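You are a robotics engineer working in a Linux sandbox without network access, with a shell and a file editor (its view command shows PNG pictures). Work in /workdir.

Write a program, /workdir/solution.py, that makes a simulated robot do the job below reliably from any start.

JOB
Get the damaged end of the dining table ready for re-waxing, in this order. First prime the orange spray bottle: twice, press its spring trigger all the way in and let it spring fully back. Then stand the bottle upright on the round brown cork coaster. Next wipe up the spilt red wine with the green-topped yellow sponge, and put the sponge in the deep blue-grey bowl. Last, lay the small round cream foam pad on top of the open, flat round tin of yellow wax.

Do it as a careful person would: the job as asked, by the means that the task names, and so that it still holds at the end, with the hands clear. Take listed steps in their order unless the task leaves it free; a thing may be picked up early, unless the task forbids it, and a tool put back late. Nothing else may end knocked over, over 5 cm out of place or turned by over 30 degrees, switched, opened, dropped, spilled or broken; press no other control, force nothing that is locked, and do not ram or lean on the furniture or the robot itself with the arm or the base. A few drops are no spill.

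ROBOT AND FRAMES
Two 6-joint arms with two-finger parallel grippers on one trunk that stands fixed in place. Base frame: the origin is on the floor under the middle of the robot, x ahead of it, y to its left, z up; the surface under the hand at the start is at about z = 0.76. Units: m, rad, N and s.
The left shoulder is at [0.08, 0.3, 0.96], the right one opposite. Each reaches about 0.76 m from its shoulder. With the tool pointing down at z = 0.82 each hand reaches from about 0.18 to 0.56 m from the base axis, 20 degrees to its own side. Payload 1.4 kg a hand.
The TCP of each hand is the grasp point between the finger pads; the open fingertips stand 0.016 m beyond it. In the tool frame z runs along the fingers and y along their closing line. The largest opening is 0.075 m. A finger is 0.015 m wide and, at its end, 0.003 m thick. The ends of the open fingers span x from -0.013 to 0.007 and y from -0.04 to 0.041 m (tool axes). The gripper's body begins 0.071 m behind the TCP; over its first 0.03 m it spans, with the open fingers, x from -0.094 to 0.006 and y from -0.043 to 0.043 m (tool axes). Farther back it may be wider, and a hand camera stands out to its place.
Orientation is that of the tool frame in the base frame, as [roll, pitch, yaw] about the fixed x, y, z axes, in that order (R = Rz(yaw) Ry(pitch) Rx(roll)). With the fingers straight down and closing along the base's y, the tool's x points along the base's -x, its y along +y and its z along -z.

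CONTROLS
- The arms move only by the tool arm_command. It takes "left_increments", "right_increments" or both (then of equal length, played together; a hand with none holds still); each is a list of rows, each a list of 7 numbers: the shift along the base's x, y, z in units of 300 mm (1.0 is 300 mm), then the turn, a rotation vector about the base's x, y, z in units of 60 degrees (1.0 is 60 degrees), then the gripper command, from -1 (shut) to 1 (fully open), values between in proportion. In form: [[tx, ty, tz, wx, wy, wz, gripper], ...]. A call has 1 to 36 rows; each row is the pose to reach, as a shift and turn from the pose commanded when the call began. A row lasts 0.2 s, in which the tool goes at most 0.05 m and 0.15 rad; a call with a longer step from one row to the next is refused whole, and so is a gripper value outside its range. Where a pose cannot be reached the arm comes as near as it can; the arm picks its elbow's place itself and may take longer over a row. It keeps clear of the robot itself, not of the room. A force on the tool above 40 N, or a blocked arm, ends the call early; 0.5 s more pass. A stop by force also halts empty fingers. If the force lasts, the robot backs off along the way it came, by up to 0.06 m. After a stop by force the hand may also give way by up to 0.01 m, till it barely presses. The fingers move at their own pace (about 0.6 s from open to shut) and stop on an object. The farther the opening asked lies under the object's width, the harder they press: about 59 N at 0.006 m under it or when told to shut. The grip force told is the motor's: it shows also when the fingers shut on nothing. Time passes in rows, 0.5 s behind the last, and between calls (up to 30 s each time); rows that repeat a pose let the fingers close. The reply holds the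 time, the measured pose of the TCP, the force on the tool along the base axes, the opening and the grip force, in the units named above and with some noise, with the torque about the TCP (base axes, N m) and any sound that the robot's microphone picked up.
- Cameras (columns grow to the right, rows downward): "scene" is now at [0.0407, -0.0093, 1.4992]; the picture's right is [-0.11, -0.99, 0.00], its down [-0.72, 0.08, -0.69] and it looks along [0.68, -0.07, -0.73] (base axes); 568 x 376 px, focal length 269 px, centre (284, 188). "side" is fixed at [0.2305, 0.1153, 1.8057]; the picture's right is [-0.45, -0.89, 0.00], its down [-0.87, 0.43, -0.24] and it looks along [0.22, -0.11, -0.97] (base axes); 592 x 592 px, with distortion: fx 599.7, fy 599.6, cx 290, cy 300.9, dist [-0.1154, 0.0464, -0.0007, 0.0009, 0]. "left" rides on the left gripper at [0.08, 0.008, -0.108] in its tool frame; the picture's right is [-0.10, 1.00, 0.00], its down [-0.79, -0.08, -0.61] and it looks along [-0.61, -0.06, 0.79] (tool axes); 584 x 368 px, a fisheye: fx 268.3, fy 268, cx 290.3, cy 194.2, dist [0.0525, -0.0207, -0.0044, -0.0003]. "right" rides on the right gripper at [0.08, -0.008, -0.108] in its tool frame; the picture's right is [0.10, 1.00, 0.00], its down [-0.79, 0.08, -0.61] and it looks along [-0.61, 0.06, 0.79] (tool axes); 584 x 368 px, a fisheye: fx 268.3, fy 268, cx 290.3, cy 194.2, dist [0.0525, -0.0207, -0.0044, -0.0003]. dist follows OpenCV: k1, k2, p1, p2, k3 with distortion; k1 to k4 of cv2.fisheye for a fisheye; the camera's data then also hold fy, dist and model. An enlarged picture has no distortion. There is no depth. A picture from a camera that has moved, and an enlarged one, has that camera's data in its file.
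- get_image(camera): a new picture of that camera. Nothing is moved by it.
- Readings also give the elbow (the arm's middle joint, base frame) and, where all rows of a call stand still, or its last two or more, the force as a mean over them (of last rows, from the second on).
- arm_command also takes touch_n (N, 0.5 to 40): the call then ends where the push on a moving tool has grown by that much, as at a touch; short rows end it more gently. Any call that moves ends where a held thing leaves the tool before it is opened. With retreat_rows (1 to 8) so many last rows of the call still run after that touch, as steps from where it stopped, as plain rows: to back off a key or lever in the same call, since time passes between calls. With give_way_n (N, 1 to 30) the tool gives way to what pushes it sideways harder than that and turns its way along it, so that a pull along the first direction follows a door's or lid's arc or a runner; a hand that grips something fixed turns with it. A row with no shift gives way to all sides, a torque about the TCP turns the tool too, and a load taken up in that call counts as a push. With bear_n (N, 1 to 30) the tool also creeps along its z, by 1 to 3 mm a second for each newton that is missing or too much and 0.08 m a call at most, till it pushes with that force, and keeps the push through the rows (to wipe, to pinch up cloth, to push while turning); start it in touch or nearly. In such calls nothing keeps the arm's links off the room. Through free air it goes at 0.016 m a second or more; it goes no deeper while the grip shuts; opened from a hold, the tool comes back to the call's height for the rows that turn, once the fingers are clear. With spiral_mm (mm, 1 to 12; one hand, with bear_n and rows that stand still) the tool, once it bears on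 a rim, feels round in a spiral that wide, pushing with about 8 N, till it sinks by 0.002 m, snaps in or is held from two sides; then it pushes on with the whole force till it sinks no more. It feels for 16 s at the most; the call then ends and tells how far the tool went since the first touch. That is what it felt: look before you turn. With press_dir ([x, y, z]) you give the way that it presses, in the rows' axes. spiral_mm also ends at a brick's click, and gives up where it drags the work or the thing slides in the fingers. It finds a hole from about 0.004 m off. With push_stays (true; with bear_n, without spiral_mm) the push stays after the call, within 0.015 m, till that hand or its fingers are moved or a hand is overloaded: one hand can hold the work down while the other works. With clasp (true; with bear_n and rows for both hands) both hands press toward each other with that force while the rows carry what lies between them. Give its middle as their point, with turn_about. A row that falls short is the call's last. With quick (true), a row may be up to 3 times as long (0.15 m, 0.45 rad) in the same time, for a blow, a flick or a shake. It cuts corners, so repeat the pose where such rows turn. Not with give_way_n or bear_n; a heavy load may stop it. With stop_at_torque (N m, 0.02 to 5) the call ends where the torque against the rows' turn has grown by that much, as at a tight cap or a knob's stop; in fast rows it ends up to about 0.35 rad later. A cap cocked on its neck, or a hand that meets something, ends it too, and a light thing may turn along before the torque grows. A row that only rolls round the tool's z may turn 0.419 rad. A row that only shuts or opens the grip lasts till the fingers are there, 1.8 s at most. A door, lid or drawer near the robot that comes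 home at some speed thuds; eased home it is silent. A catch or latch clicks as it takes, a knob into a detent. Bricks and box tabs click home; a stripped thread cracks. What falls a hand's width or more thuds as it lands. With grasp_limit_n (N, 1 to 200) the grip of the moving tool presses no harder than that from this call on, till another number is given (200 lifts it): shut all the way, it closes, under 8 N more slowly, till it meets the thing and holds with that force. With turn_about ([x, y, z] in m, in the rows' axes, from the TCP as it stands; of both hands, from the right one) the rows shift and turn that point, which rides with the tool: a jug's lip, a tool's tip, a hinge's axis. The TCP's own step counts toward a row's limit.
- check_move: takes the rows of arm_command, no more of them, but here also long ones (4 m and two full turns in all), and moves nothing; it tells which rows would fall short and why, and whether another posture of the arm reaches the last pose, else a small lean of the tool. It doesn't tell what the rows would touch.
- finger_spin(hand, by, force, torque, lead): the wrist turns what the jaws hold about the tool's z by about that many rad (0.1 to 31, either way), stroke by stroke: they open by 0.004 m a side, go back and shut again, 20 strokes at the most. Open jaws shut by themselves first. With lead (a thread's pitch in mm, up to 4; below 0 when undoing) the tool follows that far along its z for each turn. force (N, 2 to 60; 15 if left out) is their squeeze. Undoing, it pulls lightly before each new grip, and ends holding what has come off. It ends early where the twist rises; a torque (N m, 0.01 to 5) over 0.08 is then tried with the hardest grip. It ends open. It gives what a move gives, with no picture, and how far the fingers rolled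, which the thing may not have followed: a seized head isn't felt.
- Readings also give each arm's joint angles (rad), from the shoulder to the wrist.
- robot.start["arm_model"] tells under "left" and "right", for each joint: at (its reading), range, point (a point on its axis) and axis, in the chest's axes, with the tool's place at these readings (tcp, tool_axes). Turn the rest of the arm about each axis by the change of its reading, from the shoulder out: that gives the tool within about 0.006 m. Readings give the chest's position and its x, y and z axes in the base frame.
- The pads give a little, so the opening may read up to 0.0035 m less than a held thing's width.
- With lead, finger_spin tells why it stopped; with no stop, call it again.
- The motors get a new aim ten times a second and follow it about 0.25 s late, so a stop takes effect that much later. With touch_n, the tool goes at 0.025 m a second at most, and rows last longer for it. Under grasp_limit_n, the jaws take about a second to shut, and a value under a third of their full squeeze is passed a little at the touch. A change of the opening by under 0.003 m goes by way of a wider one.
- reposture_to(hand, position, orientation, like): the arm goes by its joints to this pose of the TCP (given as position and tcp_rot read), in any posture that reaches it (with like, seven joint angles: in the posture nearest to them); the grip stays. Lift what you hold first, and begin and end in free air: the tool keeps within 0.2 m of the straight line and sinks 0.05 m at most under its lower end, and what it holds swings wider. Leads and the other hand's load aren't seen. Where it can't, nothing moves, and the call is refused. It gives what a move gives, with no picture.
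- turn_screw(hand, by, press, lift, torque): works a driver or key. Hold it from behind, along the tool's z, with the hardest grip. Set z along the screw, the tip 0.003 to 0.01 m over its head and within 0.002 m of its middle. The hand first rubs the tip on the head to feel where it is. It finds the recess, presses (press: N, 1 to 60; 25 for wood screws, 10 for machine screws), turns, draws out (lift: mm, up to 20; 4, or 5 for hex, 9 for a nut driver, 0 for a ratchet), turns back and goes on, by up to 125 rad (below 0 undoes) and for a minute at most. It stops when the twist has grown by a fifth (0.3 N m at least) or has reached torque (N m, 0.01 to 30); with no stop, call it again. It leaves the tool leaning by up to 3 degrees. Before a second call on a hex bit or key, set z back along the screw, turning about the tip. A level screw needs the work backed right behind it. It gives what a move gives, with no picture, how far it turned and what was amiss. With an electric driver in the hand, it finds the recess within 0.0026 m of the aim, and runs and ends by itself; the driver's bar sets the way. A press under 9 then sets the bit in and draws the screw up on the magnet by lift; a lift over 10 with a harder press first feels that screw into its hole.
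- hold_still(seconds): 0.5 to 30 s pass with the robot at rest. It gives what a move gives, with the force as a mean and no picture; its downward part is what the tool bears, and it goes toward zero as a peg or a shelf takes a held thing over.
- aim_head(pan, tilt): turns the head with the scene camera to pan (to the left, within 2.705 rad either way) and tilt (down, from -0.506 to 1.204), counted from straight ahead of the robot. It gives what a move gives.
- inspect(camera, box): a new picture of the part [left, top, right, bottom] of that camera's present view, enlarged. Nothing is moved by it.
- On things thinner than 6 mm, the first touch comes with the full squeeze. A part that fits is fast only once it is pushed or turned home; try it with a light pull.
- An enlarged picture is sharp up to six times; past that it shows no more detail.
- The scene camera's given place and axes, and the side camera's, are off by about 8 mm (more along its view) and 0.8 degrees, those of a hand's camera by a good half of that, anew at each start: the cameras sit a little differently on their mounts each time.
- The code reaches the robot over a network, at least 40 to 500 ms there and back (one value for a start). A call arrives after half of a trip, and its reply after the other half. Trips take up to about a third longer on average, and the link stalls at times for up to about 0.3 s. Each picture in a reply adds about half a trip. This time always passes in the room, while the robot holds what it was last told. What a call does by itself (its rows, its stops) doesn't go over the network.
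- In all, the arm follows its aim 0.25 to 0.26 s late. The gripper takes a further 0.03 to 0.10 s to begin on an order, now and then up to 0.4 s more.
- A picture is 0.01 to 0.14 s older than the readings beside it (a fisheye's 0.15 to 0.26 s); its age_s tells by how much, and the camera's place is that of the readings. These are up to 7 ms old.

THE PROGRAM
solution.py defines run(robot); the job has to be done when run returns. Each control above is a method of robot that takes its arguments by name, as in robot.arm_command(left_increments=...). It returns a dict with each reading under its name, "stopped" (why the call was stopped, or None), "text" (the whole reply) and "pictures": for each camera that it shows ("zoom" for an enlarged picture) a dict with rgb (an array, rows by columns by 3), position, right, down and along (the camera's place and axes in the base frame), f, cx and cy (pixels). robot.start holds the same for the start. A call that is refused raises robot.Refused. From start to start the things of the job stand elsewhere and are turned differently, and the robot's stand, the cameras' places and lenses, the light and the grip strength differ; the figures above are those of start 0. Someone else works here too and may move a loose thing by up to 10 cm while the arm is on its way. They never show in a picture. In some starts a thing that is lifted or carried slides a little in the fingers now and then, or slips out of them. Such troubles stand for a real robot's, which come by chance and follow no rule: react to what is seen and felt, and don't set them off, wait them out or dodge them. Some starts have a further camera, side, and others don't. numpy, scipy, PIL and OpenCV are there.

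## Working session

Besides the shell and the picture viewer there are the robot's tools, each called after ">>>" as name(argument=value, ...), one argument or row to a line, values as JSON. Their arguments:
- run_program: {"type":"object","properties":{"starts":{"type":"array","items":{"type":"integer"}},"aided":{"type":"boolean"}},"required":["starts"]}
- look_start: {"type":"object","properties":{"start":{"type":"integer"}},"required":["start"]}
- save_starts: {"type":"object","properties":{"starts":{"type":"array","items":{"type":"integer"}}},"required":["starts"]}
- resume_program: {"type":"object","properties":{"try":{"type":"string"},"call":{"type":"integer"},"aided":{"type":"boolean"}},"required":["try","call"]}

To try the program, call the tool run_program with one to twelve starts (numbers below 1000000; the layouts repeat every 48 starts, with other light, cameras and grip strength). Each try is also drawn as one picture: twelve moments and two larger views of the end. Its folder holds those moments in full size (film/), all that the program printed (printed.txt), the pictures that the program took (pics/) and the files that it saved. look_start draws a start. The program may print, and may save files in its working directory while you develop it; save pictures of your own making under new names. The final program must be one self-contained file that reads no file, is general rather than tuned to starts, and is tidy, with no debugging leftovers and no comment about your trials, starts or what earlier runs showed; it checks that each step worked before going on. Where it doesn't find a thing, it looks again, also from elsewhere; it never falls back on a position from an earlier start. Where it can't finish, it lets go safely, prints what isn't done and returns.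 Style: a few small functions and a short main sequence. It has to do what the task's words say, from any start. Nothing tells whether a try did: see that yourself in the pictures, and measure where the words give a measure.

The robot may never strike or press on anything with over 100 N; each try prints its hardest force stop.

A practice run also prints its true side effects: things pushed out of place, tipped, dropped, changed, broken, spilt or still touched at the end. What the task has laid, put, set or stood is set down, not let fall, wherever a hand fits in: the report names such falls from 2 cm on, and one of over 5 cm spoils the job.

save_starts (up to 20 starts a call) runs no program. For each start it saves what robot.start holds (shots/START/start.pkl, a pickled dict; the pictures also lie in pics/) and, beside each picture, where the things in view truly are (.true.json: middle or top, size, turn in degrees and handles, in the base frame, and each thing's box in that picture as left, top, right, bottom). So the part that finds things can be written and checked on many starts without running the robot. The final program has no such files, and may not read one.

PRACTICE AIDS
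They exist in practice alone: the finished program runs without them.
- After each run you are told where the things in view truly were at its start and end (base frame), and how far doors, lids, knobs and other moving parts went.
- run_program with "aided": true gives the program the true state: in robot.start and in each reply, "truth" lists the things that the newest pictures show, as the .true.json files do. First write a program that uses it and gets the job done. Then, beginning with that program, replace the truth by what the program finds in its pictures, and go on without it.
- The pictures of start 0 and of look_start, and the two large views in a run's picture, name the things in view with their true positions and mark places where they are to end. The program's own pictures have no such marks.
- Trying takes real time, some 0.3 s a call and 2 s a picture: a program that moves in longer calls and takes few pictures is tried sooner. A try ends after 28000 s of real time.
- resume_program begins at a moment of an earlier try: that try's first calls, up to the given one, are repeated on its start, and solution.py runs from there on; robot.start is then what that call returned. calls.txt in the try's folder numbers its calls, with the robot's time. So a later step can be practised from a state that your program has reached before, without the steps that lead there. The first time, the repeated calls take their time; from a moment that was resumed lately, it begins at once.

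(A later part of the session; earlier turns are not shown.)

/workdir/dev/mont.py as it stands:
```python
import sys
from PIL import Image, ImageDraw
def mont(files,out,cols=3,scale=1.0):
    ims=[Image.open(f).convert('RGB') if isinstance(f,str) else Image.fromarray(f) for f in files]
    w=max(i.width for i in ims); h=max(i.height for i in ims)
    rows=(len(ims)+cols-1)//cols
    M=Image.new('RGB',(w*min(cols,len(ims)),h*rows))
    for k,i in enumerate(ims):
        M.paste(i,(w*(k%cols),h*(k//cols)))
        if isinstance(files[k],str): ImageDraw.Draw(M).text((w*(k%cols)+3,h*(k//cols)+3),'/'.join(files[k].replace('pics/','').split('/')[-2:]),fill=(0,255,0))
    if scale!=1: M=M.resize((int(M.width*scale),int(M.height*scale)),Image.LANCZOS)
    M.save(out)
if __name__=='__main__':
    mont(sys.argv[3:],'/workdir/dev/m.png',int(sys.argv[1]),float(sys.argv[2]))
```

```bash
cd /workdir/dev && cat src/f_spot.py src/g_scene.py src/h_plan.py
```

```text
# ---------------------------------------------------------------- spotting things in a wide picture

def blob_peaks(grid, values, seen, radius, least_seen):
    """Places of the grid where a disc of that radius stands out from its surroundings, best first."""
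    step = grid[0, 0, 0] - grid[1, 0, 0]

    def mean_within(size):
        disc = np.float32(cv2.getStructuringElement(cv2.MORPH_ELLIPSE, (2 * round(size / step) + 1,) * 2))
        total, weight = (cv2.filter2D(layer, -1, disc / disc.sum()) for layer in (values * seen, seen))
        return total / np.maximum(weight, 0.01), abs(weight)

    inner, weight = mean_within(0.9 * radius)
    patch, patch_weight = mean_within(0.014)
    ring = (radius + 0.028) / step * np.exp(2j * np.pi * np.arange(12) / 12)
    outer = np.sort([np.roll(np.where(patch_weight > 0.5, patch, -9), (round(r.real), round(r.imag)), (0, 1)) for r in ring], 0)
    valid = (np.minimum((outer > -9).mean(0), weight) > least_seen) & (outer[-6] > -9)
    score = (inner - outer[-6:].mean(0)) * weight ** 0.3 * valid
    score[np.hypot(grid[..., 0] - 0.06, abs(grid[..., 1]) - 0.3) > 0.86] = 0
    labels, count = ndimage.label((score > 0.97 * ndimage.maximum_filter(score, round(0.08 / step))) & (score > 0.1))
    peaks = [(score[labels == k].max(), grid[labels == k].mean(0)) for k in range(1, count + 1)]
    return [point for _, point in sorted(peaks, key=lambda peak: -peak[0])[:8]]


def spot(view, name, middle, half, step=0.004):
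    """Likely places of a thing, by its colour."""
    colour, height, radius = BLOBS[name]
    grid = level_grid(middle, half, step, TABLE + height)
    pixels = view.pixels(grid)
    seen, coloured = sample(view.open, pixels), sample(np.floor(view.mask(colour)), pixels)
    if name == "spill":
        return blob_peaks(grid, wininess(view.colours(grid)), seen * (1 - coloured), radius, 0.7)
    return blob_peaks(grid, coloured, seen, radius, 0.15)


def wininess(rgb):
    """Wine darkens the wood and takes most of its green."""
    return np.log(rgb + np.float32(6)) @ np.float32([0.6, -2.3, 1.2])


def wine_in(view, middle):
    """Points of the table around middle, one a square millimetre, that lie in sharp-edged patches of wine."""
    grid = level_grid(middle, 0.09, 0.001)
    level = cv2.medianBlur(wininess(view.colours(grid)), 5)
    seen = sample(view.open, view.pixels(grid)) > 0.99
    wine = np.zeros_like(seen)
    for limit in np.median(level[seen]) + np.arange(0.15, 0.7, 0.08) if seen.any() else ():
        labels, _ = ndimage.label(ndimage.binary_opening(seen & (level > limit), iterations=2))
        for k in np.setdiff1d(labels, np.r_[0, labels[0], labels[-1], labels[:, 0], labels[:, -1]]):
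            depth = ndimage.distance_transform_edt(labels == k) - ndimage.distance_transform_edt(labels != k)
            inner, outer = level[abs(depth - 3) < 1.5], level[(abs(depth + 3) < 1.5) & seen]
            if len(outer) and np.median(inner) - np.percentile(outer, 70) > 0.17:
                wine |= labels == k
    return grid[wine]


def puddle_score(view, wine):
    """A puddle is roundish and has even wood all round it; a shadow clings to what casts it."""
    middle, radius = wine.mean(0), np.sqrt(len(wine) / np.pi)
    ring = middle + rings((0, 1))[:, None] * (radius + np.arange(14, 20)[:, None])
    level = wininess(view.colours(ring)).mean(1)
    seen = sample(view.open, view.pixels(ring)).min(1) > 0.99
    wood = seen & (abs(np.median(wininess(view.colours(wine[None]))) - level - 0.55) < 0.42)
    return np.mean(1000 * length(wine - middle) < radius) ** 3 * wood.sum() / (seen.sum() + 3)


# ---------------------------------------------------------------- looking

HEAD = (0.04, 0, 1.5)
OVERLOOK = [-0.35, 1.55, 1.45, 0, 0]
PLATE = CORNERS * (0.12, 0.42, 0) + (0.04, 0, 0.893)


class Scene:
    """The robot, what it has seen of the table, and how far the job has got."""

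    def __init__(self, robot):
        self.robot = robot
        self.arms = [Arm(robot, "left"), Arm(robot, "right")]
        self.middle = carry(turn("z", robot.start["head pan, tilt"][0]), [0.6, 0, TABLE])
        self.mount = np.eye(4)
        self.table, self.places, self.clutter, self.spill = None, {}, np.zeros((0, 3)), np.zeros((0, 3))
        self.presses = self.wipes = self.failures = 0

    def view(self, camera, box=None):
        """A new picture, with the robot's own body marked as unseen."""
        mount = next((arm.mount for arm in self.arms if arm.side == camera), self.mount)
        reply = self.robot.inspect(camera=camera, box=box) if box else self.robot.get_image(camera=camera)
        view = View(reply["pictures"]["zoom" if box else camera], mount)
        view.camera = camera
        if camera == "scene":
            view.hide(PLATE)
        for arm in self.arms:
            for body in hand_bodies(arm.gap):
                view.hide(carry(arm.tool, body), 3)
            if arm.side != camera:
                view.hide_balls(arm.balls(arm.q)[0] + [0, 0, 0, 0.006])
            if arm.held:
                view.hide(skin(arm.load(arm.q)[0] + [0, 0, 0, 0.005]))
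        return view

    def look_toward(self, point, aside=0.0, tilt=None):
        x, y, z = np.subtract(point, (-0.045, 0, 1.5))
        tilt = tilt or min(np.arctan2(-z, np.hypot(x, y) - 0.08), 1.2)
        self.robot.aim_head(pan=float(np.clip(np.arctan2(y, x) + aside, -2.7, 2.7)), tilt=float(tilt))
        return self.view("scene")

    def close_up(self, wide, point, radius):
        pixels, size = wide.pixels(point + radius * BALL), np.array(wide.rgb.shape[1::-1])
        view = self.view(wide.camera, np.r_[np.clip(pixels.min(0), 0, size - 30), np.clip(pixels.max(0), 30, size)].tolist())
        view.pose = wide.pose @ inverse(wide.given) @ view.given
        return view

    def hide_things(self, view, name):
        """Mark what other things may hide of the named one."""
        screens = set(self.places) - {name, HOMES.get(name, [None])[0], *(arm.held for arm in self.arms)}
        for other in () if name == "bottle" else screens:
            for _, points in SHAPES[other]:
                view.hide(carry(self.places[other], points), 1 + int(view.focal[0] / 250))
        return view

    def on_table(self, point, margin=0.03):
        return cv2.pointPolygonTest(self.table, point[:2].tolist(), True) > margin

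    def level(self, name, point):
        """The height of what a thing seen at this point stands on."""
        support, height = HOMES.get(name, (None, 0))
        return TABLE + height * (support in self.places and length(point[:2] - self.places[support][:2, 3]) < 0.055)

    def keep(self, name, place):
        """Note where a thing is; its own relief no longer counts as clutter."""
        self.places[name] = place
        own = np.vstack([points for _, points in SHAPES[name]])
        off = self.clutter - place[:3, 3]
        self.clutter = self.clutter[(length(off[:, :2]) > length(own[:, :2]).max() + 0.025) | (off[:, 2] > own[:, 2].max() + 0.04)]
        return place


def calibrate_hand(scene, arm):
    """Correct the hand camera's given pose by where it sees the fingers."""
    for swing in (0, 0.5, -0.5):
        arm.play(frames(arm.base, REST + [0, 0, 0, 0, swing, 0])[3][[0, 0, 0]])
        view = View(scene.robot.get_image(camera=arm.side)["pictures"][arm.side])
        guesses = pose(np.outer(np.linspace(-0.02, 0.02, 9), view.pose[:3, 2])) @ arm.tool
        seen, match, _ = fit(view, fingers(arm.gap), guesses, [0.008] * 3 + [0.012] * 3, 0.018)
        dbg("fingers", arm.side, (inverse(arm.tool) @ seen)[:3, 3], match)
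        if match > 0.6:
            arm.mount = inverse(view.pose) @ arm.tool @ inverse(seen) @ view.pose
            return


def survey(scene):
    """Raise the arms out of sight, calibrate the cameras and map the table."""
    for arm in scene.arms:
        arm.jaws(0.025, 10)
        arm.line(shift(z=max(0, TABLE + 0.29 - arm.aim[2, 3])) @ arm.aim)
        arm.play(frames(arm.base, joint_path([arm.q, REST]))[3])
        arm.jaws(OPEN)
        calibrate_hand(scene, arm)
    wide = scene.look_toward(scene.middle)
    likely = [point for name in SHAPES for point in spot(wide, name, scene.middle, 0.7)[:1]]
    scene.middle = np.r_[np.median(likely + [scene.middle], 0)[:2], TABLE]
    views = [scene.look_toward(scene.middle, aside, tilt)
             for aside, tilt in ((0.8, 0.85), (0.45, 0.6), (0.3, 1.2), (-0.3, 1.2), (-0.45, 0.6), (-0.8, 0.85))]
    scene.mount = calibrate_head(views, scene.middle)
    for view in views:
        view.pose = view.given @ scene.mount
    scene.table, scene.clutter = measure_relief(views, 1.15 * scene.middle)
    keep("relief", scene.clutter)
    keep("table", scene.table)
    keep("mounts", [scene.mount] + [arm.mount for arm in scene.arms])
    wide = scene.look_toward(scene.middle)
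    for name in SHAPES:
        search(scene, wide, name, scene.middle, 0.7)
    search_spill(scene, wide)


def search(scene, wide, name, middle, half, least=0.5):
    """Enlarge the likely places of a wide picture and note where the thing's outline matches; tells whether it does anywhere."""
    headings = {"bottle": 24, "sponge": 12}.get(name, 1)
    turns, best, found = turn("z", np.arange(headings) * np.pi / 12), least - 0.08 * (headings > 1), None
    last = [carry(scene.places[name], [0, 0, BLOBS[name][1]])] if name in scene.places else []
    for point in filter(scene.on_table, last + spot(scene.hide_things(wide, name), name, middle, half)):
        view = scene.hide_things(scene.close_up(wide, point, 0.16 if name == "bottle" else BLOBS[name][2] + 0.06), name)
        level = scene.level(name, point)
        rise, slant = (0.015, 0.08) if name == "sponge" and level > TABLE else (0.002, 0.005 if wide.camera == "scene" else 0.05)
        spread = [0.03, 0.03, rise, slant, slant, 0.001 if headings == 1 else 0.4]
        place, match, share = fit(view, SHAPES[name], shift(*point[:2], level) @ turns, spread, 0.04)
        dbg("search", name, point, place[:3, 3], match, share)
        unmoved = any(length(place[:2, 3] - before[:2]) < 0.012 for before in last)
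        match *= 1 if unmoved else min(1, share / 0.35)
        if match > best:
            best, found = match, upright(place, np.zeros(3))
        if best > 0.65:
            break
    if found is not None:
        scene.keep(name, found)
    return found is not None


def search_spill(scene, wide):
    """Enlarge the likely places of a wide picture and take the one most like a puddle of wine; tells whether one is."""
    screened = cKDTree(on_level(pose(wide.pose[:3, 3]), scene.clutter - wide.pose[:3, 3]))
    points = spot(scene.hide_things(wide, "spill"), "spill", scene.middle, 0.5)
    best = least = 0.3
    for point in [point for point in points if scene.on_table(point) and screened.query(point)[0] > 0.02][:4]:
        view = scene.hide_things(scene.close_up(wide, point, 0.13), "spill")
        wine = wine_in(view, point)
        wine = wine[length(wine - point) < 0.06]
        score = puddle_score(view, wine) if len(wine) > 800 else 0
        dbg("spill", point, len(wine), score)
        keep("spill", (point, view.pose, view.open))
        if score > best:
            best, scene.spill = score, wine
        if best > 0.55:
            break
    return best > least


def hand_view(scene, arm, name, middle):
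    """A picture from the hand, with the error of the hand's readings taken out by where it sees some other thing."""
    view = scene.view(arm.side)
    for other in sorted(set(scene.places) - {name, arm.held}, key=lambda other: length(scene.places[other][:3, 3] - middle)):
        place, centre = scene.places[other], [0, 0, BLOBS[other][1]]
        seen, match, share = fit(view, SHAPES[other], [place], [0.05] * 6, 0.07)
        dbg("anchor", other, carry(seen, centre) - carry(place, centre), match, share)
        if match * share > 0.6:
            sights = [[carry(each, centre) - view.pose[:3, 3]] for each in (place, seen)]
            view.pose[:3, :3] = Rotation.align_vectors(*sights)[0].as_matrix() @ view.pose[:3, :3]
            break
    return view


def find(scene, name):
    """Where the thing is now. If it is not seen at once, look again: with the head turned, then from each hand."""
    middle = scene.places[name][:3, 3] if name in scene.places else scene.middle
    shows = lambda wide, half: search_spill(scene, wide) if name == "spill" else search(scene, wide, name, middle, half)
    found = any(shows(scene.look_toward(middle, aside), half) for aside, half in ((0, 0.35), (0.5, 0.7), (-0.5, 0.7)))
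    for arm in sorted(scene.arms, key=lambda arm: not arm.held):
        if not found and arm.held:
            found = shows(hand_view(scene, arm, name, middle), 0.35)
        elif not found:
            travel(scene, arm, np.r_[np.arctan2(*(middle - arm.base)[1::-1]), OVERLOOK])
            found = shows(hand_view(scene, arm, name, middle), 0.5)
            travel(scene, arm, REST)
    if not found:
        raise Trouble(f"the {name} was not found")
    return scene.places.get(name)


def moved(scene, name):
    """Whether the head, looking past the arm, clearly sees the thing away from where it was."""
    trial, before = copy.copy(scene), scene.places[name][:3, 3]
    trial.places = dict(scene.places)
    search(trial, scene.look_toward(before), name, before, 0.2, 0.65)
    dbg("moved", name, trial.places[name][:3, 3] - before)
    return 0.015 < length(trial.places[name][:3, 3] - before) < 0.13


def track(scene, arm, name, place, point, reach=0.025):
    """The thing's pose as the hand's camera sees it, or None. The hand may be rolled, as seen about one of the thing's points."""
    arm.play([arm.aim])
    view, about = scene.view(arm.side), pose(carry(place, point))
    rolls = (0, -4, 4, -8, 8) if name == "bottle" else (0,)
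    guesses = [about @ nudge([0, 0, 0, *roll * reach * view.pose[:3, 2]]) @ inverse(about) @ place for roll in rolls]
    spread = [0.015, 0.015, 0.006, 0.05, 0.05, 0.05 if name in ("bottle", "sponge") else 0.001]
    seen, match, share = fit(view, SHAPES[name], guesses, spread, reach)
    dbg("track", name, carry(seen, point) - carry(place, point), np.degrees(between(place, seen)[1]).round(), match, share)
    keep("track", (name, arm.side, place, seen, view.open))
    return seen if match > 0.42 - 0.06 * scene.failures else None


def upright(place, point):
    return pose(carry(place, point)) @ turn("z", np.arctan2(place[1, 0], place[0, 0])) @ pose(-point)


# ---------------------------------------------------------------- planning

JOINT_SWEEP = np.array([1.5, 1.5, 1.2, 1, 1, 1])
SWINGS = np.array([(yaw, -0.6, 0, 0, 0, 0) for yaw in (0, 0.2, -0.2)])
PACE = {None: 0.036, "bottle": 0.012, "sponge": 0.02, "pad": 0.02}


def obstacles(scene, arm, ignore=()):
    """A search tree of columns under all that stands on the table, with the robot's plate, pole and other arm."""
    tops = [scene.clutter]
    for name in set(scene.places) - {*ignore, arm.held}:
        for _, points in SHAPES[name]:
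            inner = points if name == "bowl" else (points[::2, None] + points[1::2]).reshape(-1, 3) / 2
            tops.append(carry(scene.places[name], np.vstack([points, inner])))
    thin = lambda points: np.unique(np.round(points / 0.006), axis=0) * 0.006
    columns = (thin(np.vstack(tops)) - np.outer(np.arange(0, 0.3, 0.012), [0, 0, 1])[:, None]).reshape(-1, 3)
    plate = np.mgrid[-0.08:0.161:0.015, -0.42:0.421:0.015, 0.893:0.9].reshape(3, -1).T
    other = next(each for each in scene.arms if each is not arm)
    balls = np.vstack([other.balls(other.q)[0], [*other.base, 0.05], [(-0.045, 0, z, 0.04) for z in np.arange(0.9, 1.5, 0.05)]])
    return cKDTree(np.vstack([thin(columns[columns[:, 2] > TABLE]), plate, skin(balls)]))


def clearance(tree, arm, q):
    """The least distance from the arm and its load to the obstacles, and from the arm to the table, per posture."""
    balls = arm.balls(q)
    above = (balls[:, 12:, 2] - balls[:, 12:, 3]).min(1) - TABLE
    if arm.held:
        balls = np.concatenate([balls, arm.load(q)], 1)
    apart = np.minimum(tree.query(balls[..., :3], distance_upper_bound=0.12)[0], 0.12) - balls[..., 3]
    return np.minimum(apart.min(1), 1.5 * above)


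def awkwardness(tree, arm, tools):
    """A cost for each tool pose, which grows near obstacles and joint limits and is infinite past them."""
    q = joints(arm.base, tools)
    room, cost = joint_room(q), np.full(len(q), np.inf)
    if (room > 0).any():
        apart = clearance(tree, arm, q[room > 0])
        cost[room > 0] = np.where(apart > -0.02, 5 * np.maximum(1 - apart / 0.04, 0) ** 3, np.inf)
    return (cost + np.maximum(1 - room / 0.25, 0) ** 2).reshape(np.shape(tools)[:-2])


def joint_path(corners, step=0.09):
    return np.concatenate([a + (b - a) * eased(int(length((b - a) * JOINT_SWEEP) / step) + 1) for a, b in zip(corners, corners[1:])])


def routes(arm, start, goal):
    """Ways between two postures: arches of the joints and, with a load, level ways at several heights."""
    over = lambda q: [q, *arm.posture(shift(z=np.array([0.08, 0.18, 0.3])) @ frames(arm.base, q)[3]), *within_limits(q + SWINGS)]
    ways = [joint_path([start, a, b, goal], 2.5 * PACE[arm.held]) for a in over(start) for b in over(goal)]
    A, B = frames(arm.base, [start, goal])[3]
    for z in max(A[2, 3], B[2, 3]) + np.array([0, 0.02, 0.04, 0.07, 0.11, 0.16]) if arm.held else ():
        ways.append(arm.posture(straight([A, shift(z=z - A[2, 3]) @ A, shift(z=z - B[2, 3]) @ B, B], PACE[arm.held])))
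    return [np.vstack([start, way]) for way in ways]


def judge(tree, arm, way):
    """A way's cost, and how far it cuts into the room that its ends leave. A load is best carried level and low."""
    apart = clearance(tree, arm, way)
    effort, cut = 1 + 60 * np.maximum(1 - apart / 0.06, 0) ** 3, min(apart[0], apart[-1], 0.015) - apart.min()
    if arm.held:
        low = (arm.load(way) @ [0, 0, 1, -1]).min(1) - TABLE
        slant = 1 - (frames(arm.base, way)[3] @ inverse(arm.grip))[:, 2, 2]
        effort, cut = effort + 20 * low + 30 * WEIGHTS[arm.held] * slant, max(cut, min(low[0], low[-1], 0.03) - low.min() - 0.002)
    return effort[1:] @ length(np.diff(way, axis=0) * JOINT_SWEEP) + 1000 * max(cut, 0), cut


def travel(scene, arm, goal):
    """Move the hand to the joint angles by the best of the ways."""
    tree = obstacles(scene, arm, ["coaster"])
    ways = routes(arm, within_limits(arm.q), goal)
    costs, cuts = np.transpose([judge(tree, arm, way) for way in ways])
    best = costs.argmin()
    dbg("travel", best, costs[best], cuts[best], clearance(tree, arm, ways[best]).min())
    if cuts[best] > 0.02 and goal is not REST:
        raise Trouble(f"the {arm.side} hand's way is blocked")
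    tools = frames(arm.base, ways[best])[3]
    arm.play(arm.bearing(tools) if arm.held else tools)


def lean(heading, tilt, side=0):
    """Tool axes that point along a heading, tilted up from straight down and leant to the side (degrees)."""
    return turn("z", np.radians(heading)) @ turn("x", np.radians(side)) @ turn("y", np.radians(180 - tilt))


def options(rows):
    """Columns of rows: (tool pose in the thing's frame, that pose once the jaws have squared the thing, cost)."""
    return tuple(map(np.array, zip(*rows)))


def pinch(heading, tilt, camera_up):
    """The fingers reach past collar and trigger from the side: one under the spray head's tail, the other a little higher."""
    axes = lean(0, tilt) @ turn("z", np.pi * camera_up)
    corner, slope = (0.0065, 90 - tilt) if camera_up else (-0.005, 130 - tilt)
    middle = shift(0.0165, 0, 0.18 - 0.012 * np.tan(np.radians(slope))) @ turn("y", -0.09) @ turn("z", np.radians(heading))
    tool = middle @ shift(0.019, 0, -0.019 * np.tan(np.radians(slope))) @ axes @ shift(-corner, 0, -0.016)
    return tool, tool, max(0, slope - 35) ** 2 / 150


TIP = shift(z=-0.016)
PINCHES = options(pinch(heading, tilt, up) for heading in (90, -90)
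                  for up, tilts in ((False, (80, 85, 90, 95)), (True, (45, 52, 60, 70, 80))) for tilt in tilts)
GRIPS = {
    "bottle": options((shift(z=0.207) @ lean(heading + skew, tilt), shift(z=0.207) @ lean(heading, tilt), abs(tilt - 40) / 100 + (skew / 14) ** 2)
                      for heading in (0, 180) for tilt in range(-10, 91, 10) for skew in range(-24, 25, 12)),
    "sponge": options((tool, tool, (side / 14) ** 2 + (tilt / 60) ** 2)
                      for heading in (0, 180) for tilt in range(-20, 50, 10) for side in range(-24, 25, 8)
                      for tool in [shift(z=0.009 + abs(side) / 3000) @ lean(heading, tilt, side) @ TIP]),
    "pad": options((tool, tool, (tilt / 60) ** 2 + (short / 8) ** 2) for heading in range(0, 360, 6)
                   for tilt, short, height in ((10, 0, 6), (25, 0, 6), (37, 0, 6), (45, 0, 7), (49, 0, 8), (52, 5, 10), (55, 10, 12), (55, 17, 12))
                   for tool in [turn("z", np.radians(heading)) @ shift((tilt / 10 - short) / 1000, 0, height / 1000) @ lean(0, tilt) @ TIP]),
}


def stand_off(grips):
    return shift(z=-0.07 if grips is PINCHES else -0.05)


def resting(place, headings=24, slack=False):
    """Poses in which a thing may come to rest at a place, and their costs. With slack it may lie a little short and aslant."""
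    spins = turn("z", np.arange(headings) * 2 * np.pi / headings)
    rows = [(pose(place) @ spin, 0) for spin in spins]
    for y in (0.3, -0.3) if slack else ():
        outward = turn("z", np.arctan2(place[1] - y, place[0] - 0.06))
        rows += [(pose(place) @ outward @ shift(-short, 0, 0.003) @ turn("y", -0.12) @ spin, 0.5 + (short / 0.008) ** 2)
                 for short in (0, 0.007, 0.014) for spin in spins]
    return options(rows)


def grip_costs(scene, arm, name, places, grips, goals):
    """Cost of each grip (columns) on the thing at each place (rows), with that of bringing it to each of the goals."""
    tree = obstacles(scene, arm, [name, "coaster"] + ["tin"] * (name == "pad"))
    tools, squared, cost = grips
    for poses, extra in goals:
        cost = cost + (awkwardness(tree, arm, poses[:, None] @ squared) + extra[:, None]).min(0)
    tools, tree = places[:, None] @ tools, tree if places[0, 2, 3] > TABLE + 0.01 else obstacles(scene, arm, [name])
    return cost + awkwardness(tree, arm, tools) + 0.5 * awkwardness(tree, arm, tools @ stand_off(grips))


def free_places(scene, arm, name):
    """Poses on the bare table among the things of the job."""
    known = np.array([place[:3, 3] for place in scene.places.values()])
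    points = np.vstack([np.linspace(a, b, 9) for a, b in itertools.product(known, known)])
    points = np.vstack([scene.places[name][:3, 3], points[np.unique(np.round(points[:, :2] / 0.04), axis=0, return_index=True)[1]]])
    points = np.array([(*point[:2], TABLE) for point in points if scene.on_table(point, 0.06)])
    room = np.minimum(obstacles(scene, arm, [name]).query(points)[0], cKDTree(scene.spill).query(points)[0] + 0.01)
    return np.concatenate([resting(point, 1 if name == "pad" else 12)[0] for point in points[room >= min(0.075, room.max())]])
```

```bash
cd /workdir/dev && cat src/i_handle.py src/j_steps.py
```

```text
# ---------------------------------------------------------------- handling

DETOUR = 2.5
LIFT = {"bottle": 0.038, "sponge": 0.018, "pad": 0.018}
HOVER = {"bottle": 0.034, "sponge": 0.115, "pad": 0.025}
SQUEEZE = {"bottle": 200, "sponge": 10, "pad": 5}


def reach_for(scene, name, grips, goals=(), may_move=True):
    """Bring an open hand round a thing. Where no hand could do the work from there, the thing is first set down elsewhere."""
    costs = lambda places, *work: np.array([grip_costs(scene, arm, name, places, *work) for arm in scene.arms])
    place = find(scene, name)
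    direct = costs(place[None], grips, goals)[:, 0]
    dbg("direct", direct.min(1))
    if may_move and direct.min() > DETOUR:
        places = free_places(scene, scene.arms[0], name)
        moving = (costs(place[None], GRIPS[name], ()) + costs(places, (GRIPS[name][1], None, 0), ())).min((0, 2))
        move, spin = between(place, places)
        total = moving + costs(places, grips, goals).min((0, 2)) + 2 * length(move) + 0.2 * length(spin) * (name != "pad")
        dbg("relay", total.min(), places[total.argmin()][:3, 3])
        if total.min() + DETOUR < direct.min():
            goal = resting(places[total.argmin(), :3, 3]) if name == "pad" else options([(places[total.argmin()], 0)])
            arm = pick_up(scene, name, [goal], may_move=False)
            set_down(scene, arm, bring(scene, arm, goal, LIFT[name]))
            return reach_for(scene, name, grips, goals, may_move=False)
    if direct.min() == np.inf:
        raise Trouble(f"no hand reaches the {name} and where it must go")
    which, k = np.unravel_index(direct.argmin(), direct.shape)
    arm, grip = scene.arms[which], grips[0][k]
    dbg("grip", name, arm.side, k, joints(arm.base, place @ grip))
    travel(scene, arm, joints(arm.base, place @ grip @ stand_off(grips))[0])
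    if scene.failures < 3 and moved(scene, name):
        raise Trouble(f"the {name} has been moved")
    close_in(scene, arm, name, grip, grips is PINCHES)
    arm.grip, arm.bias = grips[1][k], pose(between(place @ grip, scene.places[name] @ grip)[0])
    return arm


def close_in(scene, arm, name, grip, square):
    """Take the open fingers round the thing, guided by the hand's camera; with square, also level with it as it is seen."""
    place = scene.places[name]
    for distance, within, reach in ((0.05, 0.006, 0.025), (0.035, 0.002, 0.01)):
        arm.settle(place @ grip @ shift(z=-distance), within)
        seen = track(scene, arm, name, place, grip[:3, 3], reach)
        if seen is None:
            raise Trouble(f"the {name} is no longer where it was seen")
        scene.places[name] = upright(seen, grip[:3, 3])
        place = seen if square else scene.places[name]
    arm.settle(place @ grip, 0.002, 0.008)


def holder(scene, name):
    return next((arm for arm in scene.arms if arm.held == name), None)


def pick_up(scene, name, goals, may_move=True):
    """Grip and lift the thing, and learn from the arm's sag how heavily it bears."""
    arm = reach_for(scene, name, GRIPS[name], goals, may_move)
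    arm.jaws(0, SQUEEZE[name])
    arm.held, arm.weight, lifted = name, WEIGHTS[name], shift(z=LIFT[name]) @ arm.tool
    if not arm.holds():
        raise Trouble(f"the fingers did not close on the {name}")
    peek(scene, arm)
    aim = arm.bearing(lifted)[0]
    arm.line(aim, 0.01)
    arm.settle(lifted, 0.008, 0.01)
    arm.weight *= np.clip(((arm.aim - arm.tool)[2, 3] - 0.014) / (aim - lifted)[2, 3], 1, 1.4)
    return arm


def bring(scene, arm, goal, hover):
    """Carry the held thing to just over the best of the goal's poses; returns the tool's pose for that one."""
    tree, tools = obstacles(scene, arm, ["coaster"] + ["tin"] * (arm.held == "pad")), goal[0] @ arm.grip
    costs = awkwardness(tree, arm, tools) + 0.5 * awkwardness(tree, arm, arm.nearest(shift(z=hover) @ tools))
    costs += goal[1] + 0.3 * length(between(arm.tool, tools)[1])
    tool = tools[costs.argmin()]
    dbg("bring", costs.min(), joints(arm.base, tool), arm.bias[:3, 3])
    if costs.min() == np.inf:
        raise Trouble(f"the {arm.held} cannot be brought to its place with this grip")
    travel(scene, arm, arm.posture(shift(z=hover) @ tool)[0])
    return arm.bias @ tool


def step_aside(scene, arm, point):
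    """Carry the held thing out of the head's line of sight to the point."""
    over = np.r_[point[:2], (arm.tool @ inverse(arm.grip))[2, 3]]
    poses = np.concatenate([resting(over + offset, 12)[0] for offset in rings((10, 130), (10, 200), (100, 200))[::3]])
    sight = cKDTree(np.linspace(point, HEAD, 80))
    hiding = np.maximum(0.06 - clearance(sight, arm, arm.posture(poses @ arm.grip)), 0)
    bring(scene, arm, (poses, 200 * hiding + 5 * length(poses[:, :3, 3] - over)), 0)


def set_down(scene, arm, tool):
    """Lower the held thing until the arm no longer bears it, let go and withdraw."""
    arm.settle(shift(z=0.012) @ tool, 0.004, 0.01)
    peek(scene, arm)
    if arm.held == "bottle":
        arm.play(straight([arm.aim, arm.bearing(tool)[0], tool], 0.006))
    else:
        arm.line(shift(z=0.003 + tool[2, 3] - arm.tool[2, 3]) @ arm.aim, 0.005)
    withdraw(scene, arm)


def withdraw(scene, arm):
    """Open the hand, draw it up or back, whichever is freer, and raise the arm."""
    if arm.held:
        scene.places[arm.held], arm.held = inverse(arm.bias) @ arm.tool @ inverse(arm.grip), None
    arm.jaws(OPEN)
    exits = arm.nearest(shift(z=np.array([0.045, 0.025, 0])) @ arm.tool @ shift(z=np.array([0, -0.025, -0.05])))
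    apart = clearance(obstacles(scene, arm), arm, joints(arm.base, exits))
    arm.line(exits[np.minimum(apart, 0.015).argmax()], 0.012)
    travel(scene, arm, REST)


def let_go(scene):
    """Set down whatever is still held on the nearest bare spot, and raise the arms."""
    for arm in scene.arms:
        with contextlib.suppress(Trouble):
            if arm.holds():
                places = free_places(scene, arm, arm.held)[:, None] @ resting(np.zeros(3), 24 if arm.held == "pad" else 1)[0]
                places = places.reshape(-1, 4, 4)
                set_down(scene, arm, bring(scene, arm, (places, 10 * length(between(arm.tool, places)[0])), LIFT[arm.held]))
        for _ in range(3):
            with contextlib.suppress(Trouble):
                if length(arm.q - REST) > 0.6:
                    withdraw(scene, arm)


# ---------------------------------------------------------------- the job

def prime_bottle(scene):
    """Pinch trigger and collar together twice, then slip the fingers out from under the spray head."""
    if scene.presses < 2:
        arm = reach_for(scene, "bottle", PINCHES)
        while scene.presses < 2 and press(scene, arm):
            scene.presses += 1
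        lowered, ahead = shift(z=-0.012) @ arm.tool, arm.tool[:2, 2]
        arm.settle(lowered, 0.004, 0.005)
        arm.settle(shift(*-0.05 * ahead / length(ahead)) @ lowered, 0.012, 0.008)
        withdraw(scene, arm)
    if scene.presses < 2:
        raise Trouble("the trigger did not go all the way in")


def press(scene, arm):
    """Squeeze and open fully; tells whether the pump clicked at the end of its stroke."""
    arm.heard = ""
    arm.jaws(0, 26)
    pressed = "click" in arm.heard
    dbg("press", arm.gap, pressed)
    peek(scene, arm)
    arm.jaws(OPEN)
    return pressed


def home(scene, name):
    """The poses in which the thing may end on its support, and their costs."""
    support, height = HOMES[name]
    place = scene.places[support] if support in scene.places else find(scene, support)
    poses, costs = resting(np.r_[place[:2, 3], TABLE + height], slack=name == "pad")
    return poses, costs + ([hindrance(scene, place) for place in poses] if name == "bottle" else 0)


def hindrance(scene, place):
    """How awkward it is to reach the pad, the tin and the spill with the bottle standing so."""
    trial = copy.copy(scene)
    trial.places, trial.clutter = {"bottle": place}, scene.clutter[:0]
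    spots = [shift(z=0.021 * (name == "tin")) @ scene.places[name] for name in ("pad", "tin") if name in scene.places]
    tools, _, cost = GRIPS["pad"]
    return sum(min(15, *((awkwardness(obstacles(trial, arm), arm, spot @ tools) + cost).min() for arm in scene.arms)) for spot in spots)


def at_home(scene, name, within):
    off = length((find(scene, name) - find(scene, HOMES[name][0]))[:2, 3])
    dbg("at home", name, off)
    return off < within


def put_home(scene, name, within):
    """Set the thing down on or in its support, unless it is there already."""
    if not holder(scene, name) and at_home(scene, name, within):
        return
    arm = holder(scene, name) or pick_up(scene, name, [home(scene, name)])
    set_down(scene, arm, hover_home(scene, arm))
    if not at_home(scene, name, within):
        raise Trouble(f"the {name} did not come to rest in the middle of the {HOMES[name][0]}")


def hover_home(scene, arm):
    """Hold the thing over its support, following that if it has been moved; returns the tool's pose for setting it down."""
    support = HOMES[arm.held][0]
    top = np.array([0, 0, BLOBS[support][1]])
    for last_try in (False, False, True):
        tool = bring(scene, arm, home(scene, arm.held), HOVER[arm.held])
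        expected = arm.bias @ scene.places[support]
        if last_try or not moved(scene, support):
            seen = expected if last_try or support == "coaster" else track(scene, arm, support, expected, top)
            if seen is not None:
                break
        step_aside(scene, arm, scene.places[support][:3, 3])
        find(scene, support)
    tool = pose((carry(seen, top) - carry(expected, top)) * (1, 1, 0.5)) @ tool
    arm.settle(shift(z=HOVER[arm.held]) @ tool, 0.008)
    return tool


def scrub(scene, arm, wine, depth):
    """Press the sponge on the table and draw it to and fro over the wine, keeping off the things around."""
    middle = (wine.min(0) + wine.max(0)) / 2
    tool = bring(scene, arm, resting(middle), LIFT["sponge"])
    axes = (tool @ inverse(arm.grip))[:3, :3]
    half = np.maximum(abs((wine - middle) @ axes).max(0), 0.03) + 0.005
    zigzag = [pose(axes @ (half * (x, y * (-1) ** lane, 0))) for lane, x in enumerate(np.linspace(-1, 1, 5)) for y in (-1, 1)]
    grid = level_grid((0, 0), 0.1, 0.005, 0).reshape(-1, 3)
    q = joints(arm.base, pose(grid) @ inverse(arm.bias) @ tool)
    room = np.minimum(clearance(obstacles(scene, arm), arm, within_limits(q)), joint_room(q))
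    free = grid[room >= min(0.012, room.max())]
    way = free[cKDTree(free).query(straight([pose(), *zigzag, pose()], 0.015)[:, :3, 3])[1]]
    dbg("scrub", middle, half, way.min(0), way.max(0))
    arm.play(straight([arm.aim, *(pose(way - (0, 0, depth)) @ tool)], 0.02))
    peek(scene, arm)
    arm.line(shift(z=0.03 + depth) @ arm.aim)


def wine_left(scene):
    """The wine that shows at the wiped place; where much of that place is hidden, the hidden part counts too."""
    middle = scene.spill.mean(0)
    view = scene.hide_things(scene.close_up(scene.look_toward(middle), middle, 0.13), "spill")
    wine, hidden = wine_in(view, middle), sample(view.open, view.pixels(scene.spill[None]))[0] < 0.5
    dbg("wine left", len(wine), hidden.mean())
    return np.vstack([wine[cKDTree(scene.spill).query(wine)[0] < 0.02], scene.spill[hidden & (hidden.mean() > 0.2)]])


def wipe_spill(scene):
    """Scrub, each time a little harder, until no more than a few drops show."""
    wine = wine_left(scene) if scene.wipes else scene.spill
    while len(wine) > min(20 * scene.wipes ** 1.5, 150):
        if scene.wipes == 6:
            raise Trouble("some wine is left")
        arm = holder(scene, "sponge") or pick_up(scene, "sponge", [resting(wine.mean(0)), home(scene, "sponge")])
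        scrub(scene, arm, wine, min(0.008 + 0.004 * scene.wipes, 0.02))
        scene.wipes += 1
        step_aside(scene, arm, scene.spill.mean(0))
        wine = wine_left(scene)


STEPS = {
    "look the table over": survey,
    "prime the bottle": prime_bottle,
    "stand the bottle on the coaster": lambda scene: put_home(scene, "bottle", 0.016),
    "find the spill": lambda scene: find(scene, "spill"),
    "wipe up the wine": wipe_spill,
    "put the sponge in the bowl": lambda scene: put_home(scene, "sponge", 0.04),
    "lay the pad on the tin": lambda scene: put_home(scene, "pad", 0.02),
    "leave the bottle standing on the coaster": lambda scene: put_home(scene, "bottle", 0.022),
}


def achieve(scene, step):
    for scene.failures in range(6):
        try:
            STEPS[step](scene)
            return True
        except (Trouble, scene.robot.Refused) as trouble:
            print(f"Trying to {step}: {trouble}")
            dbg("TROUBLE", trouble)
            let_go(scene)
    return False


def run(robot):
    scene = Scene(robot)
    left = list(itertools.dropwhile(lambda step: achieve(scene, step), STEPS))
    print("Not done: " + "; ".join(left) if left else "The job is done.")
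```

```bash
cd /workdir/dev && cat ev.sh t2.sh tb.sh pic.py trk.py ed.py spy.py; ls -d 0* | tail -30
```

```text
#!/bin/bash
# ev.sh run [from to]: events only, with call numbers
awk -v a=${2:-0} -v b=${3:-9999} '/^[0-9]/{n=$1; w=$3; if(/!!/&&!/out of reach/&&n>=a&&n<=b){x=$0; sub(/.*!!/,"!!",x); print n,w,x}; next} n>=a&&n<=b{ if($1=="T"){ if($2!=last||n>lastn+3){print n,w,$0}; last=$2; lastn=n} else print n,$0}' /workdir/runs/$1/trace.txt | grep -v "# search\|# travel\|# fingers\|T trig" | sed 's/array//g; s/(([^)]*), ([^)]*))//; s/  */ /g; s/\[ /[/g; s/ \]/]/g; s/\b0\././g' | cut -c1-130
#!/bin/bash
./tr.sh $1 $2 $3 135 | grep -v "# search\|>track \|T trig" | sed -E 's/^([0-9]+) [0-9.]+ ([a-z_]+>)*([a-z_]+>[a-z_]+) /\1 \3 /; s/gap //; s/ lim=200//; s/\(\([^)]*\), \([^)]*\)\)//'
#!/bin/bash
# tb.sh run before: compact trace ahead of each trouble
for n in $(awk '/^[0-9]/{n=$1} /TROUBLE/{print n}' ../runs/$1/trace.txt | sed -n "${3:-1,9}p"); do ./ev.sh $1 0 $n | grep "# grip" | tail -1; ./t2.sh $1 $((n-${2:-4})) $((n+${4:-0})) | cut -c1-125; echo; done
import sys,pickle,glob
sys.path.insert(0,'/workdir/dev')
from mont import mont
import cv2,numpy as np
# pic.py cols scale run:n,n,n run:n,n
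ims=[]
for a in sys.argv[3:]:
    run,ns=a.split(':'); L=pickle.load(open(sorted(glob.glob(f'/workdir/runs/{run}/log.pkl'))[-1],'rb'))
    for n in ns.split(','):
        r=[r for t,r in L if isinstance(r,dict) and r.get('pictures') and r.get('n',0)>=int(n)]
        r=r[0] if r else [r for t,r in L if isinstance(r,dict) and r.get('pictures')][-1]
        im=list(r['pictures'].values())[0]['rgb'].copy(); cv2.putText(im,'%s:%d'%(run,r.get('n',0)),(3,14),0,0.5,(0,255,0)); ims.append(im)
mont(ims,'/workdir/dev/m.png',int(sys.argv[1]),float(sys.argv[2]))
exec(open('/workdir/dev/lib.py').read())
# trk.py cols run:n,n  -> overlays of tracked poses (green seen, red guess), hidden parts darkened
ims=[]
for a in sys.argv[2:]:
    run,ns=a.split(':'); L=log(run); M=[r for t,r in L if t=='mounts'][0]
    for n in ns.split(','):
        i=[i for i,(t,r) in enumerate(L) if t=='track' and L[i-1][1]['n']>=int(n)][0]
        name,side,place,seen,op=L[i][1]; v=View(L[i-1][1]['pictures'][side],M[1+(side=='right')])
        im=np.uint8(v.rgb*(0.7+0.3*op[...,None])+(1-op[...,None])*[0,0,50]); draw(v,SHAPES[name],place,im,(255,0,0)); draw(v,SHAPES[name],seen,im); c=v.pixels(carry(seen,[0,0,BLOBS[name][1]])).astype(int); ims.append(im[:,100:484] if name in ("bottle","bowl","sponge") else cv2.resize(cv2.getRectSubPix(im,(190,150),(int(c[0]),int(c[1]))),None,fx=1.6,fy=1.6,interpolation=0))
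mont(ims,'/workdir/dev/m1.png',int(sys.argv[1]),1)
import glob
def sub(a,b,n=1):
    hits=[f for f in glob.glob('/workdir/dev/src/*.py') if a in open(f).read()]
    assert len(hits)==1,(len(hits),a)
    s=open(hits[0]).read(); assert n==0 or s.count(a)==n,(s.count(a),a)
    open(hits[0],'w').write(s.replace(a,b))
def func(name,new):
    """replace a top-level def or a method"""
    import re
    hits=[(f,m) for f in glob.glob('/workdir/dev/src/*.py') for m in re.finditer(r'^( *)def %s\('%name,open(f).read(),re.M)]
    assert len(hits)==1,(len(hits),name)
    f,m=hits[0]; s=open(f).read(); ind=len(m.group(1))
    e=re.search(r'\n+(?=^ {0,%d}\S)|\n*\Z'%ind,s[m.end():],re.M)
    open(f,'w').write(s[:m.start()]+new.strip('\n')+s[m.end()+e.start():] if new else s[:m.start()]+s[m.end()+e.end():])

import pickle as _pickle, sys as _sys, traceback as _tb, time as _time
_LOG=[]; _F=open('trace.txt','w')
np.set_printoptions(precision=3,suppress=True,linewidth=200)
def dbg(*a):
    a=[round(float(x),3) if isinstance(x,(float,np.floating)) else x for x in a]
    print('   #',*a,file=_F,flush=True)
def keep(tag,x):
    _LOG.append((tag,x))
def peek(scene,arm):
    scene.robot.get_image(camera=arm.side)
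_SHORT={'small spray bottle':'bot','small spray bottle trigger':'trig','sponge':'spo','slop bowl':'bowl','round foam wax pad':'pad','furniture wax tin':'tin','coaster':'coa'}
_SEEN={}
def _truth(r):
    for t in r.get('truth',[]):
        n=_SHORT.get(t['name'])
        if not n: continue
        x=[t['now']] if 'now' in t else [t.get('centre',t.get('top')),t.get('yaw'),t.get('tilt'),t.get('top_z')]
        x=[a for a in x if a is not None]; k=(n,'top' in t)
        if _SEEN.get(k,x)!=x: print('      T',n,*x,file=_F)
        _SEEN[k]=x
class _Spy:
    def __init__(s,robot):
        s._r=robot; s.start=robot.start; s.Refused=robot.Refused; s.n=0; s.last=robot.start
        _LOG.append(('start',robot.start))
    def __getattr__(s,name):
        f=getattr(s._r,name)
        def g(**kw):
            st=[fr.name for fr in _tb.extract_stack()[:-1] if 'solution' in fr.filename and fr.name not in('run','_run','<module>','<lambda>','<listcomp>','play')]
            r=f(**kw); s.n+=1
            if 'time_s' in r: s.last=r
            r2=dict(r); r2['n']=s.n; r2['stack']=st; r2['kw']=kw; r2['state']={k:v for k,v in s.last.items() if k.startswith(('left_','right_'))}
            _LOG.append((name,r2))
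            line='%d %s %s'%(s.n,r.get('time_s',''),'>'.join(st[-3:]))
            if name=='arm_command':
                for side in ('left','right'):
                    if side+'_increments' in kw:
                        rows=kw[side+'_increments']
                        line+=' %s n%d d%s p%s F%s gap %.4f/%.1f'%(side[0].upper(),len(rows),np.round(np.array(rows[-1][:3])*300,1),np.array(r[side+'_position']),np.array(r[side+'_contact_force']),r[side+'_finger_gap'],r[side+'_grasp_force'])
                line+=' '+' '.join('%s=%s'%x for x in kw.items() if 'increments' not in x[0])
            else: line+=' %s %s'%(name,' '.join('%s=%s'%(k,np.round(v,2) if not isinstance(v,str) else v) for k,v in kw.items()))
            if name not in('inspect','get_image'):
                extra=[l for l in r['text'].split('\n') if not l.startswith(('time_s','left_','right_','chest','head pan','left joints','right joints','stops so far'))]
                if extra or r['stopped']: line+=' !! %s %s'%(r['stopped'] or '',extra or '')
            print(line,file=_F,flush=True); _truth(r)
            return r
        return g
_run=run
def run(robot):
    try: _run(_Spy(robot))
    finally:
        dbg('cpu',_time.process_time())
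        _pickle.dump(_LOG,open('log.pkl','wb'))ls: cannot access '0*': No such file or directory
```

```bash
cd /workdir/dev && cat pinchfit.py trkset.py trkev.py lib.py
```

```text
from lib import *
import os,re,multiprocessing as mp
def go(d):
    L=log(os.path.basename(d)); M=[r for t,r in L if t=='mounts'][0]; G={}; n=0; out=[]; ims=[]
    for l in open(d+'/trace.txt'):
        if l[0].isdigit(): n=int(l.split()[0])
        elif '# grip bottle' in l: G[n]=int(l.split()[4])
    for t,r in L:
        if t=='get_image' and r['stack'][-2:]==['press','peek']:
            side=r['kw']['camera']; k=G[max(n for n in G if n<r['n'])]; grip=PINCHES[0][k]
            v=View(r['pictures'][side],M[1+(side=='right')]); tool=tool_of(r['state'],side); gap=r['state'][side+'_finger_gap']
            for b in hand_bodies(gap): v.hide(carry(tool,b),3)
            about=shift(z=0.17)
            P,m,s=fit(v,SHAPES['bottle'][:-2],[tool@inverse(grip)@shift(0.007)@about@turn('y',a)@inverse(about) for a in (0,-0.09)],[.01,.01,.01,.06,.06,.08],0.015)
            mid=carry(inverse(P)@tool@inverse(grip),[0.0165,0,0.175])-[0.0165,0,0.175]
            rot=np.degrees(between(np.eye(4),inverse(P)@tool@inverse(grip))[1])
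            out.append('k%d g%.0f %s %s m%.1f'%(k,gap*1000,(mid*1000).round().astype(int).tolist(),rot.round().astype(int).tolist(),m))
    return d[8:11]+d[-3:]+' '+' | '.join(out).replace(', ',',')
with mp.Pool(2) as p: print('\n'.join(sorted(p.map(go,sorted(sum((glob.glob('../runs/'+a) for a in sys.argv[1:]),[]))),key=lambda s:int(s.split()[1][1:])%9)))
from lib import *
import os
D=[]
for d in sorted(sum((glob.glob('../runs/'+a) for a in sys.argv[1:]),[])):
    run=os.path.basename(d); L=log(run); M=[r for t,r in L if t=='mounts'][0]
    for i,(t,r) in enumerate(L):
        if t=='track':
            name,side,place,seen,op=r; c=L[i-1][1]
            D.append(dict(run=run.replace('start',''),n=c['n'],name=name,pic=c['pictures'][side],mount=M[1+(side=='right')],open=np.uint8(op),place=place,seen=seen,pinch='pick_up' not in c['stack'] and name=='bottle'))
pickle.dump(D,open('trkset.pkl','wb')); print(len(D))
from lib import *
import multiprocessing as mp
D=[d for d in pickle.load(open('trkset.pkl','rb')) if d['name'] in sys.argv[1].split(',')]
class A: side='x'; aim=0; play=lambda s,x:0
def go(a):
    i,moved=a; d=D[i]; v=View(d['pic'],d['mount']); v.open=np.float32(d['open'])
    out=[]
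    import lib; lib.dbg=lambda *a: out.append(a); lib.keep=lambda t,x: out.append(x[3])
    S=type('S',(),{'view':lambda s,c:v,'failures':0})(); place=d['place']
    second=i and D[i-1]['run']==d['run'] and D[i-1]['name']==d['name'] and d['n']-D[i-1]['n']<10
    if moved:
        rng=np.random.default_rng(i); a=rng.uniform(0,7); place=shift(*(rng.uniform(0.05,0.1)*np.array([np.cos(a),np.sin(a)])))@d['seen']
    point=np.array([0,0,0.19 if d['name']=='bottle' else 0.02])
    lib.track(S,A(),d['name'],place,point,0.01 if second and not moved else 0.025)
    return out[0][-2],length(carry(out[1],point)-carry(d['seen'],point)),out[1]
with mp.Pool(2) as p:
    R=p.map(go,[(i,0) for i in range(len(D))]); F=p.map(go,[(i,1) for i in range(0,len(D))])
for key in sorted({(d['name'],d['pinch']) for d in D}):
    I=[i for i,d in enumerate(D) if (d['name'],d['pinch'])==key]
    print(key,len(I),'low',np.sort([R[i][0] for i in I])[:8].round(2),'median %.2f'%np.median([R[i][0] for i in I]),'false',np.sort([F[i][0] for i in I if F[i][1]>0.015])[-10:].round(2))
    print('   changed',[(D[i]['run'],D[i]['n'],round(R[i][1]*1000)) for i in I if R[i][1]>0.003])
ims=[]
for i in sorted(range(len(D)),key=lambda i:R[i][0]-20*R[i][1])[:6]:
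    d=D[i]; v=View(d['pic'],d['mount']); im=v.rgb.copy(); draw(v,SHAPES[d['name']],d['seen'],im,(255,0,0)); draw(v,SHAPES[d['name']],R[i][2],im); im=im[:300,130:454].copy(); cv2.putText(im,'%s:%d %.2f'%(d['run'],d['n'],R[i][0]),(3,290),0,0.5,(0,255,255)); ims.append(im)
mont(ims,'m.png',3,1)
import glob, pickle, sys
for f in sorted(glob.glob('/workdir/dev/src/*.py')): exec(compile(open(f).read(),f,'exec'))
from mont import mont
np.set_printoptions(precision=3,suppress=True,linewidth=180)
def log(run): return pickle.load(open(glob.glob(f'/workdir/runs/{run}/log.pkl')[0],'rb'))
def truths(L):
    T={}
    for _,r in L:
        for t in (r.get('truth',[]) if isinstance(r,dict) else []):
            if 'top' in t and t['name']=='coaster': t['centre']=t['top']
            if 'centre' in t: T.setdefault(t['name'],t)
    return T
def draw(view,parts,T,im=None,col=(0,255,0),k=1):
    im=cv2.resize(view.rgb,None,fx=k,fy=k,interpolation=cv2.INTER_CUBIC) if im is None else im
    p,n,c=outline(view,parts,T); s=(view.pixels(carry(T,p))+0.5)*k-0.5
    for a in np.round(s).astype(int):
        if 0<=a[1]<im.shape[0] and 0<=a[0]<im.shape[1]: im[a[1],a[0]]=col
    return im
def tool_of(st,side): return pose(st[side+'_position'],Rotation.from_euler('xyz',st[side+'_tcp_rot']).as_matrix())
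def show(A,B):
    m,s=between(A,B); return '%s mm %s deg'%(np.round(m*1000,1),np.round(np.degrees(s),1))
NAMES={'bottle':'small spray bottle','sponge':'sponge','bowl':'slop bowl','pad':'round foam wax pad','tin':'furniture wax tin','coaster':'coaster'}
def true_pose(t):
    c=t['centre']
    if 'bottle' in t['name']: return shift(c[0],c[1],t['foot_top_z'][0])@turn('z',np.radians(t['yaw']+180))@shift(x=-0.0085)
    return shift(c[0],c[1],TABLE)
def pics(L,cam): return [r['pictures'][cam] for t,r in L if t!='start' and isinstance(r,dict) and cam in r.get('pictures',{})]
def dbg(*a): pass
def keep(*a): pass
```

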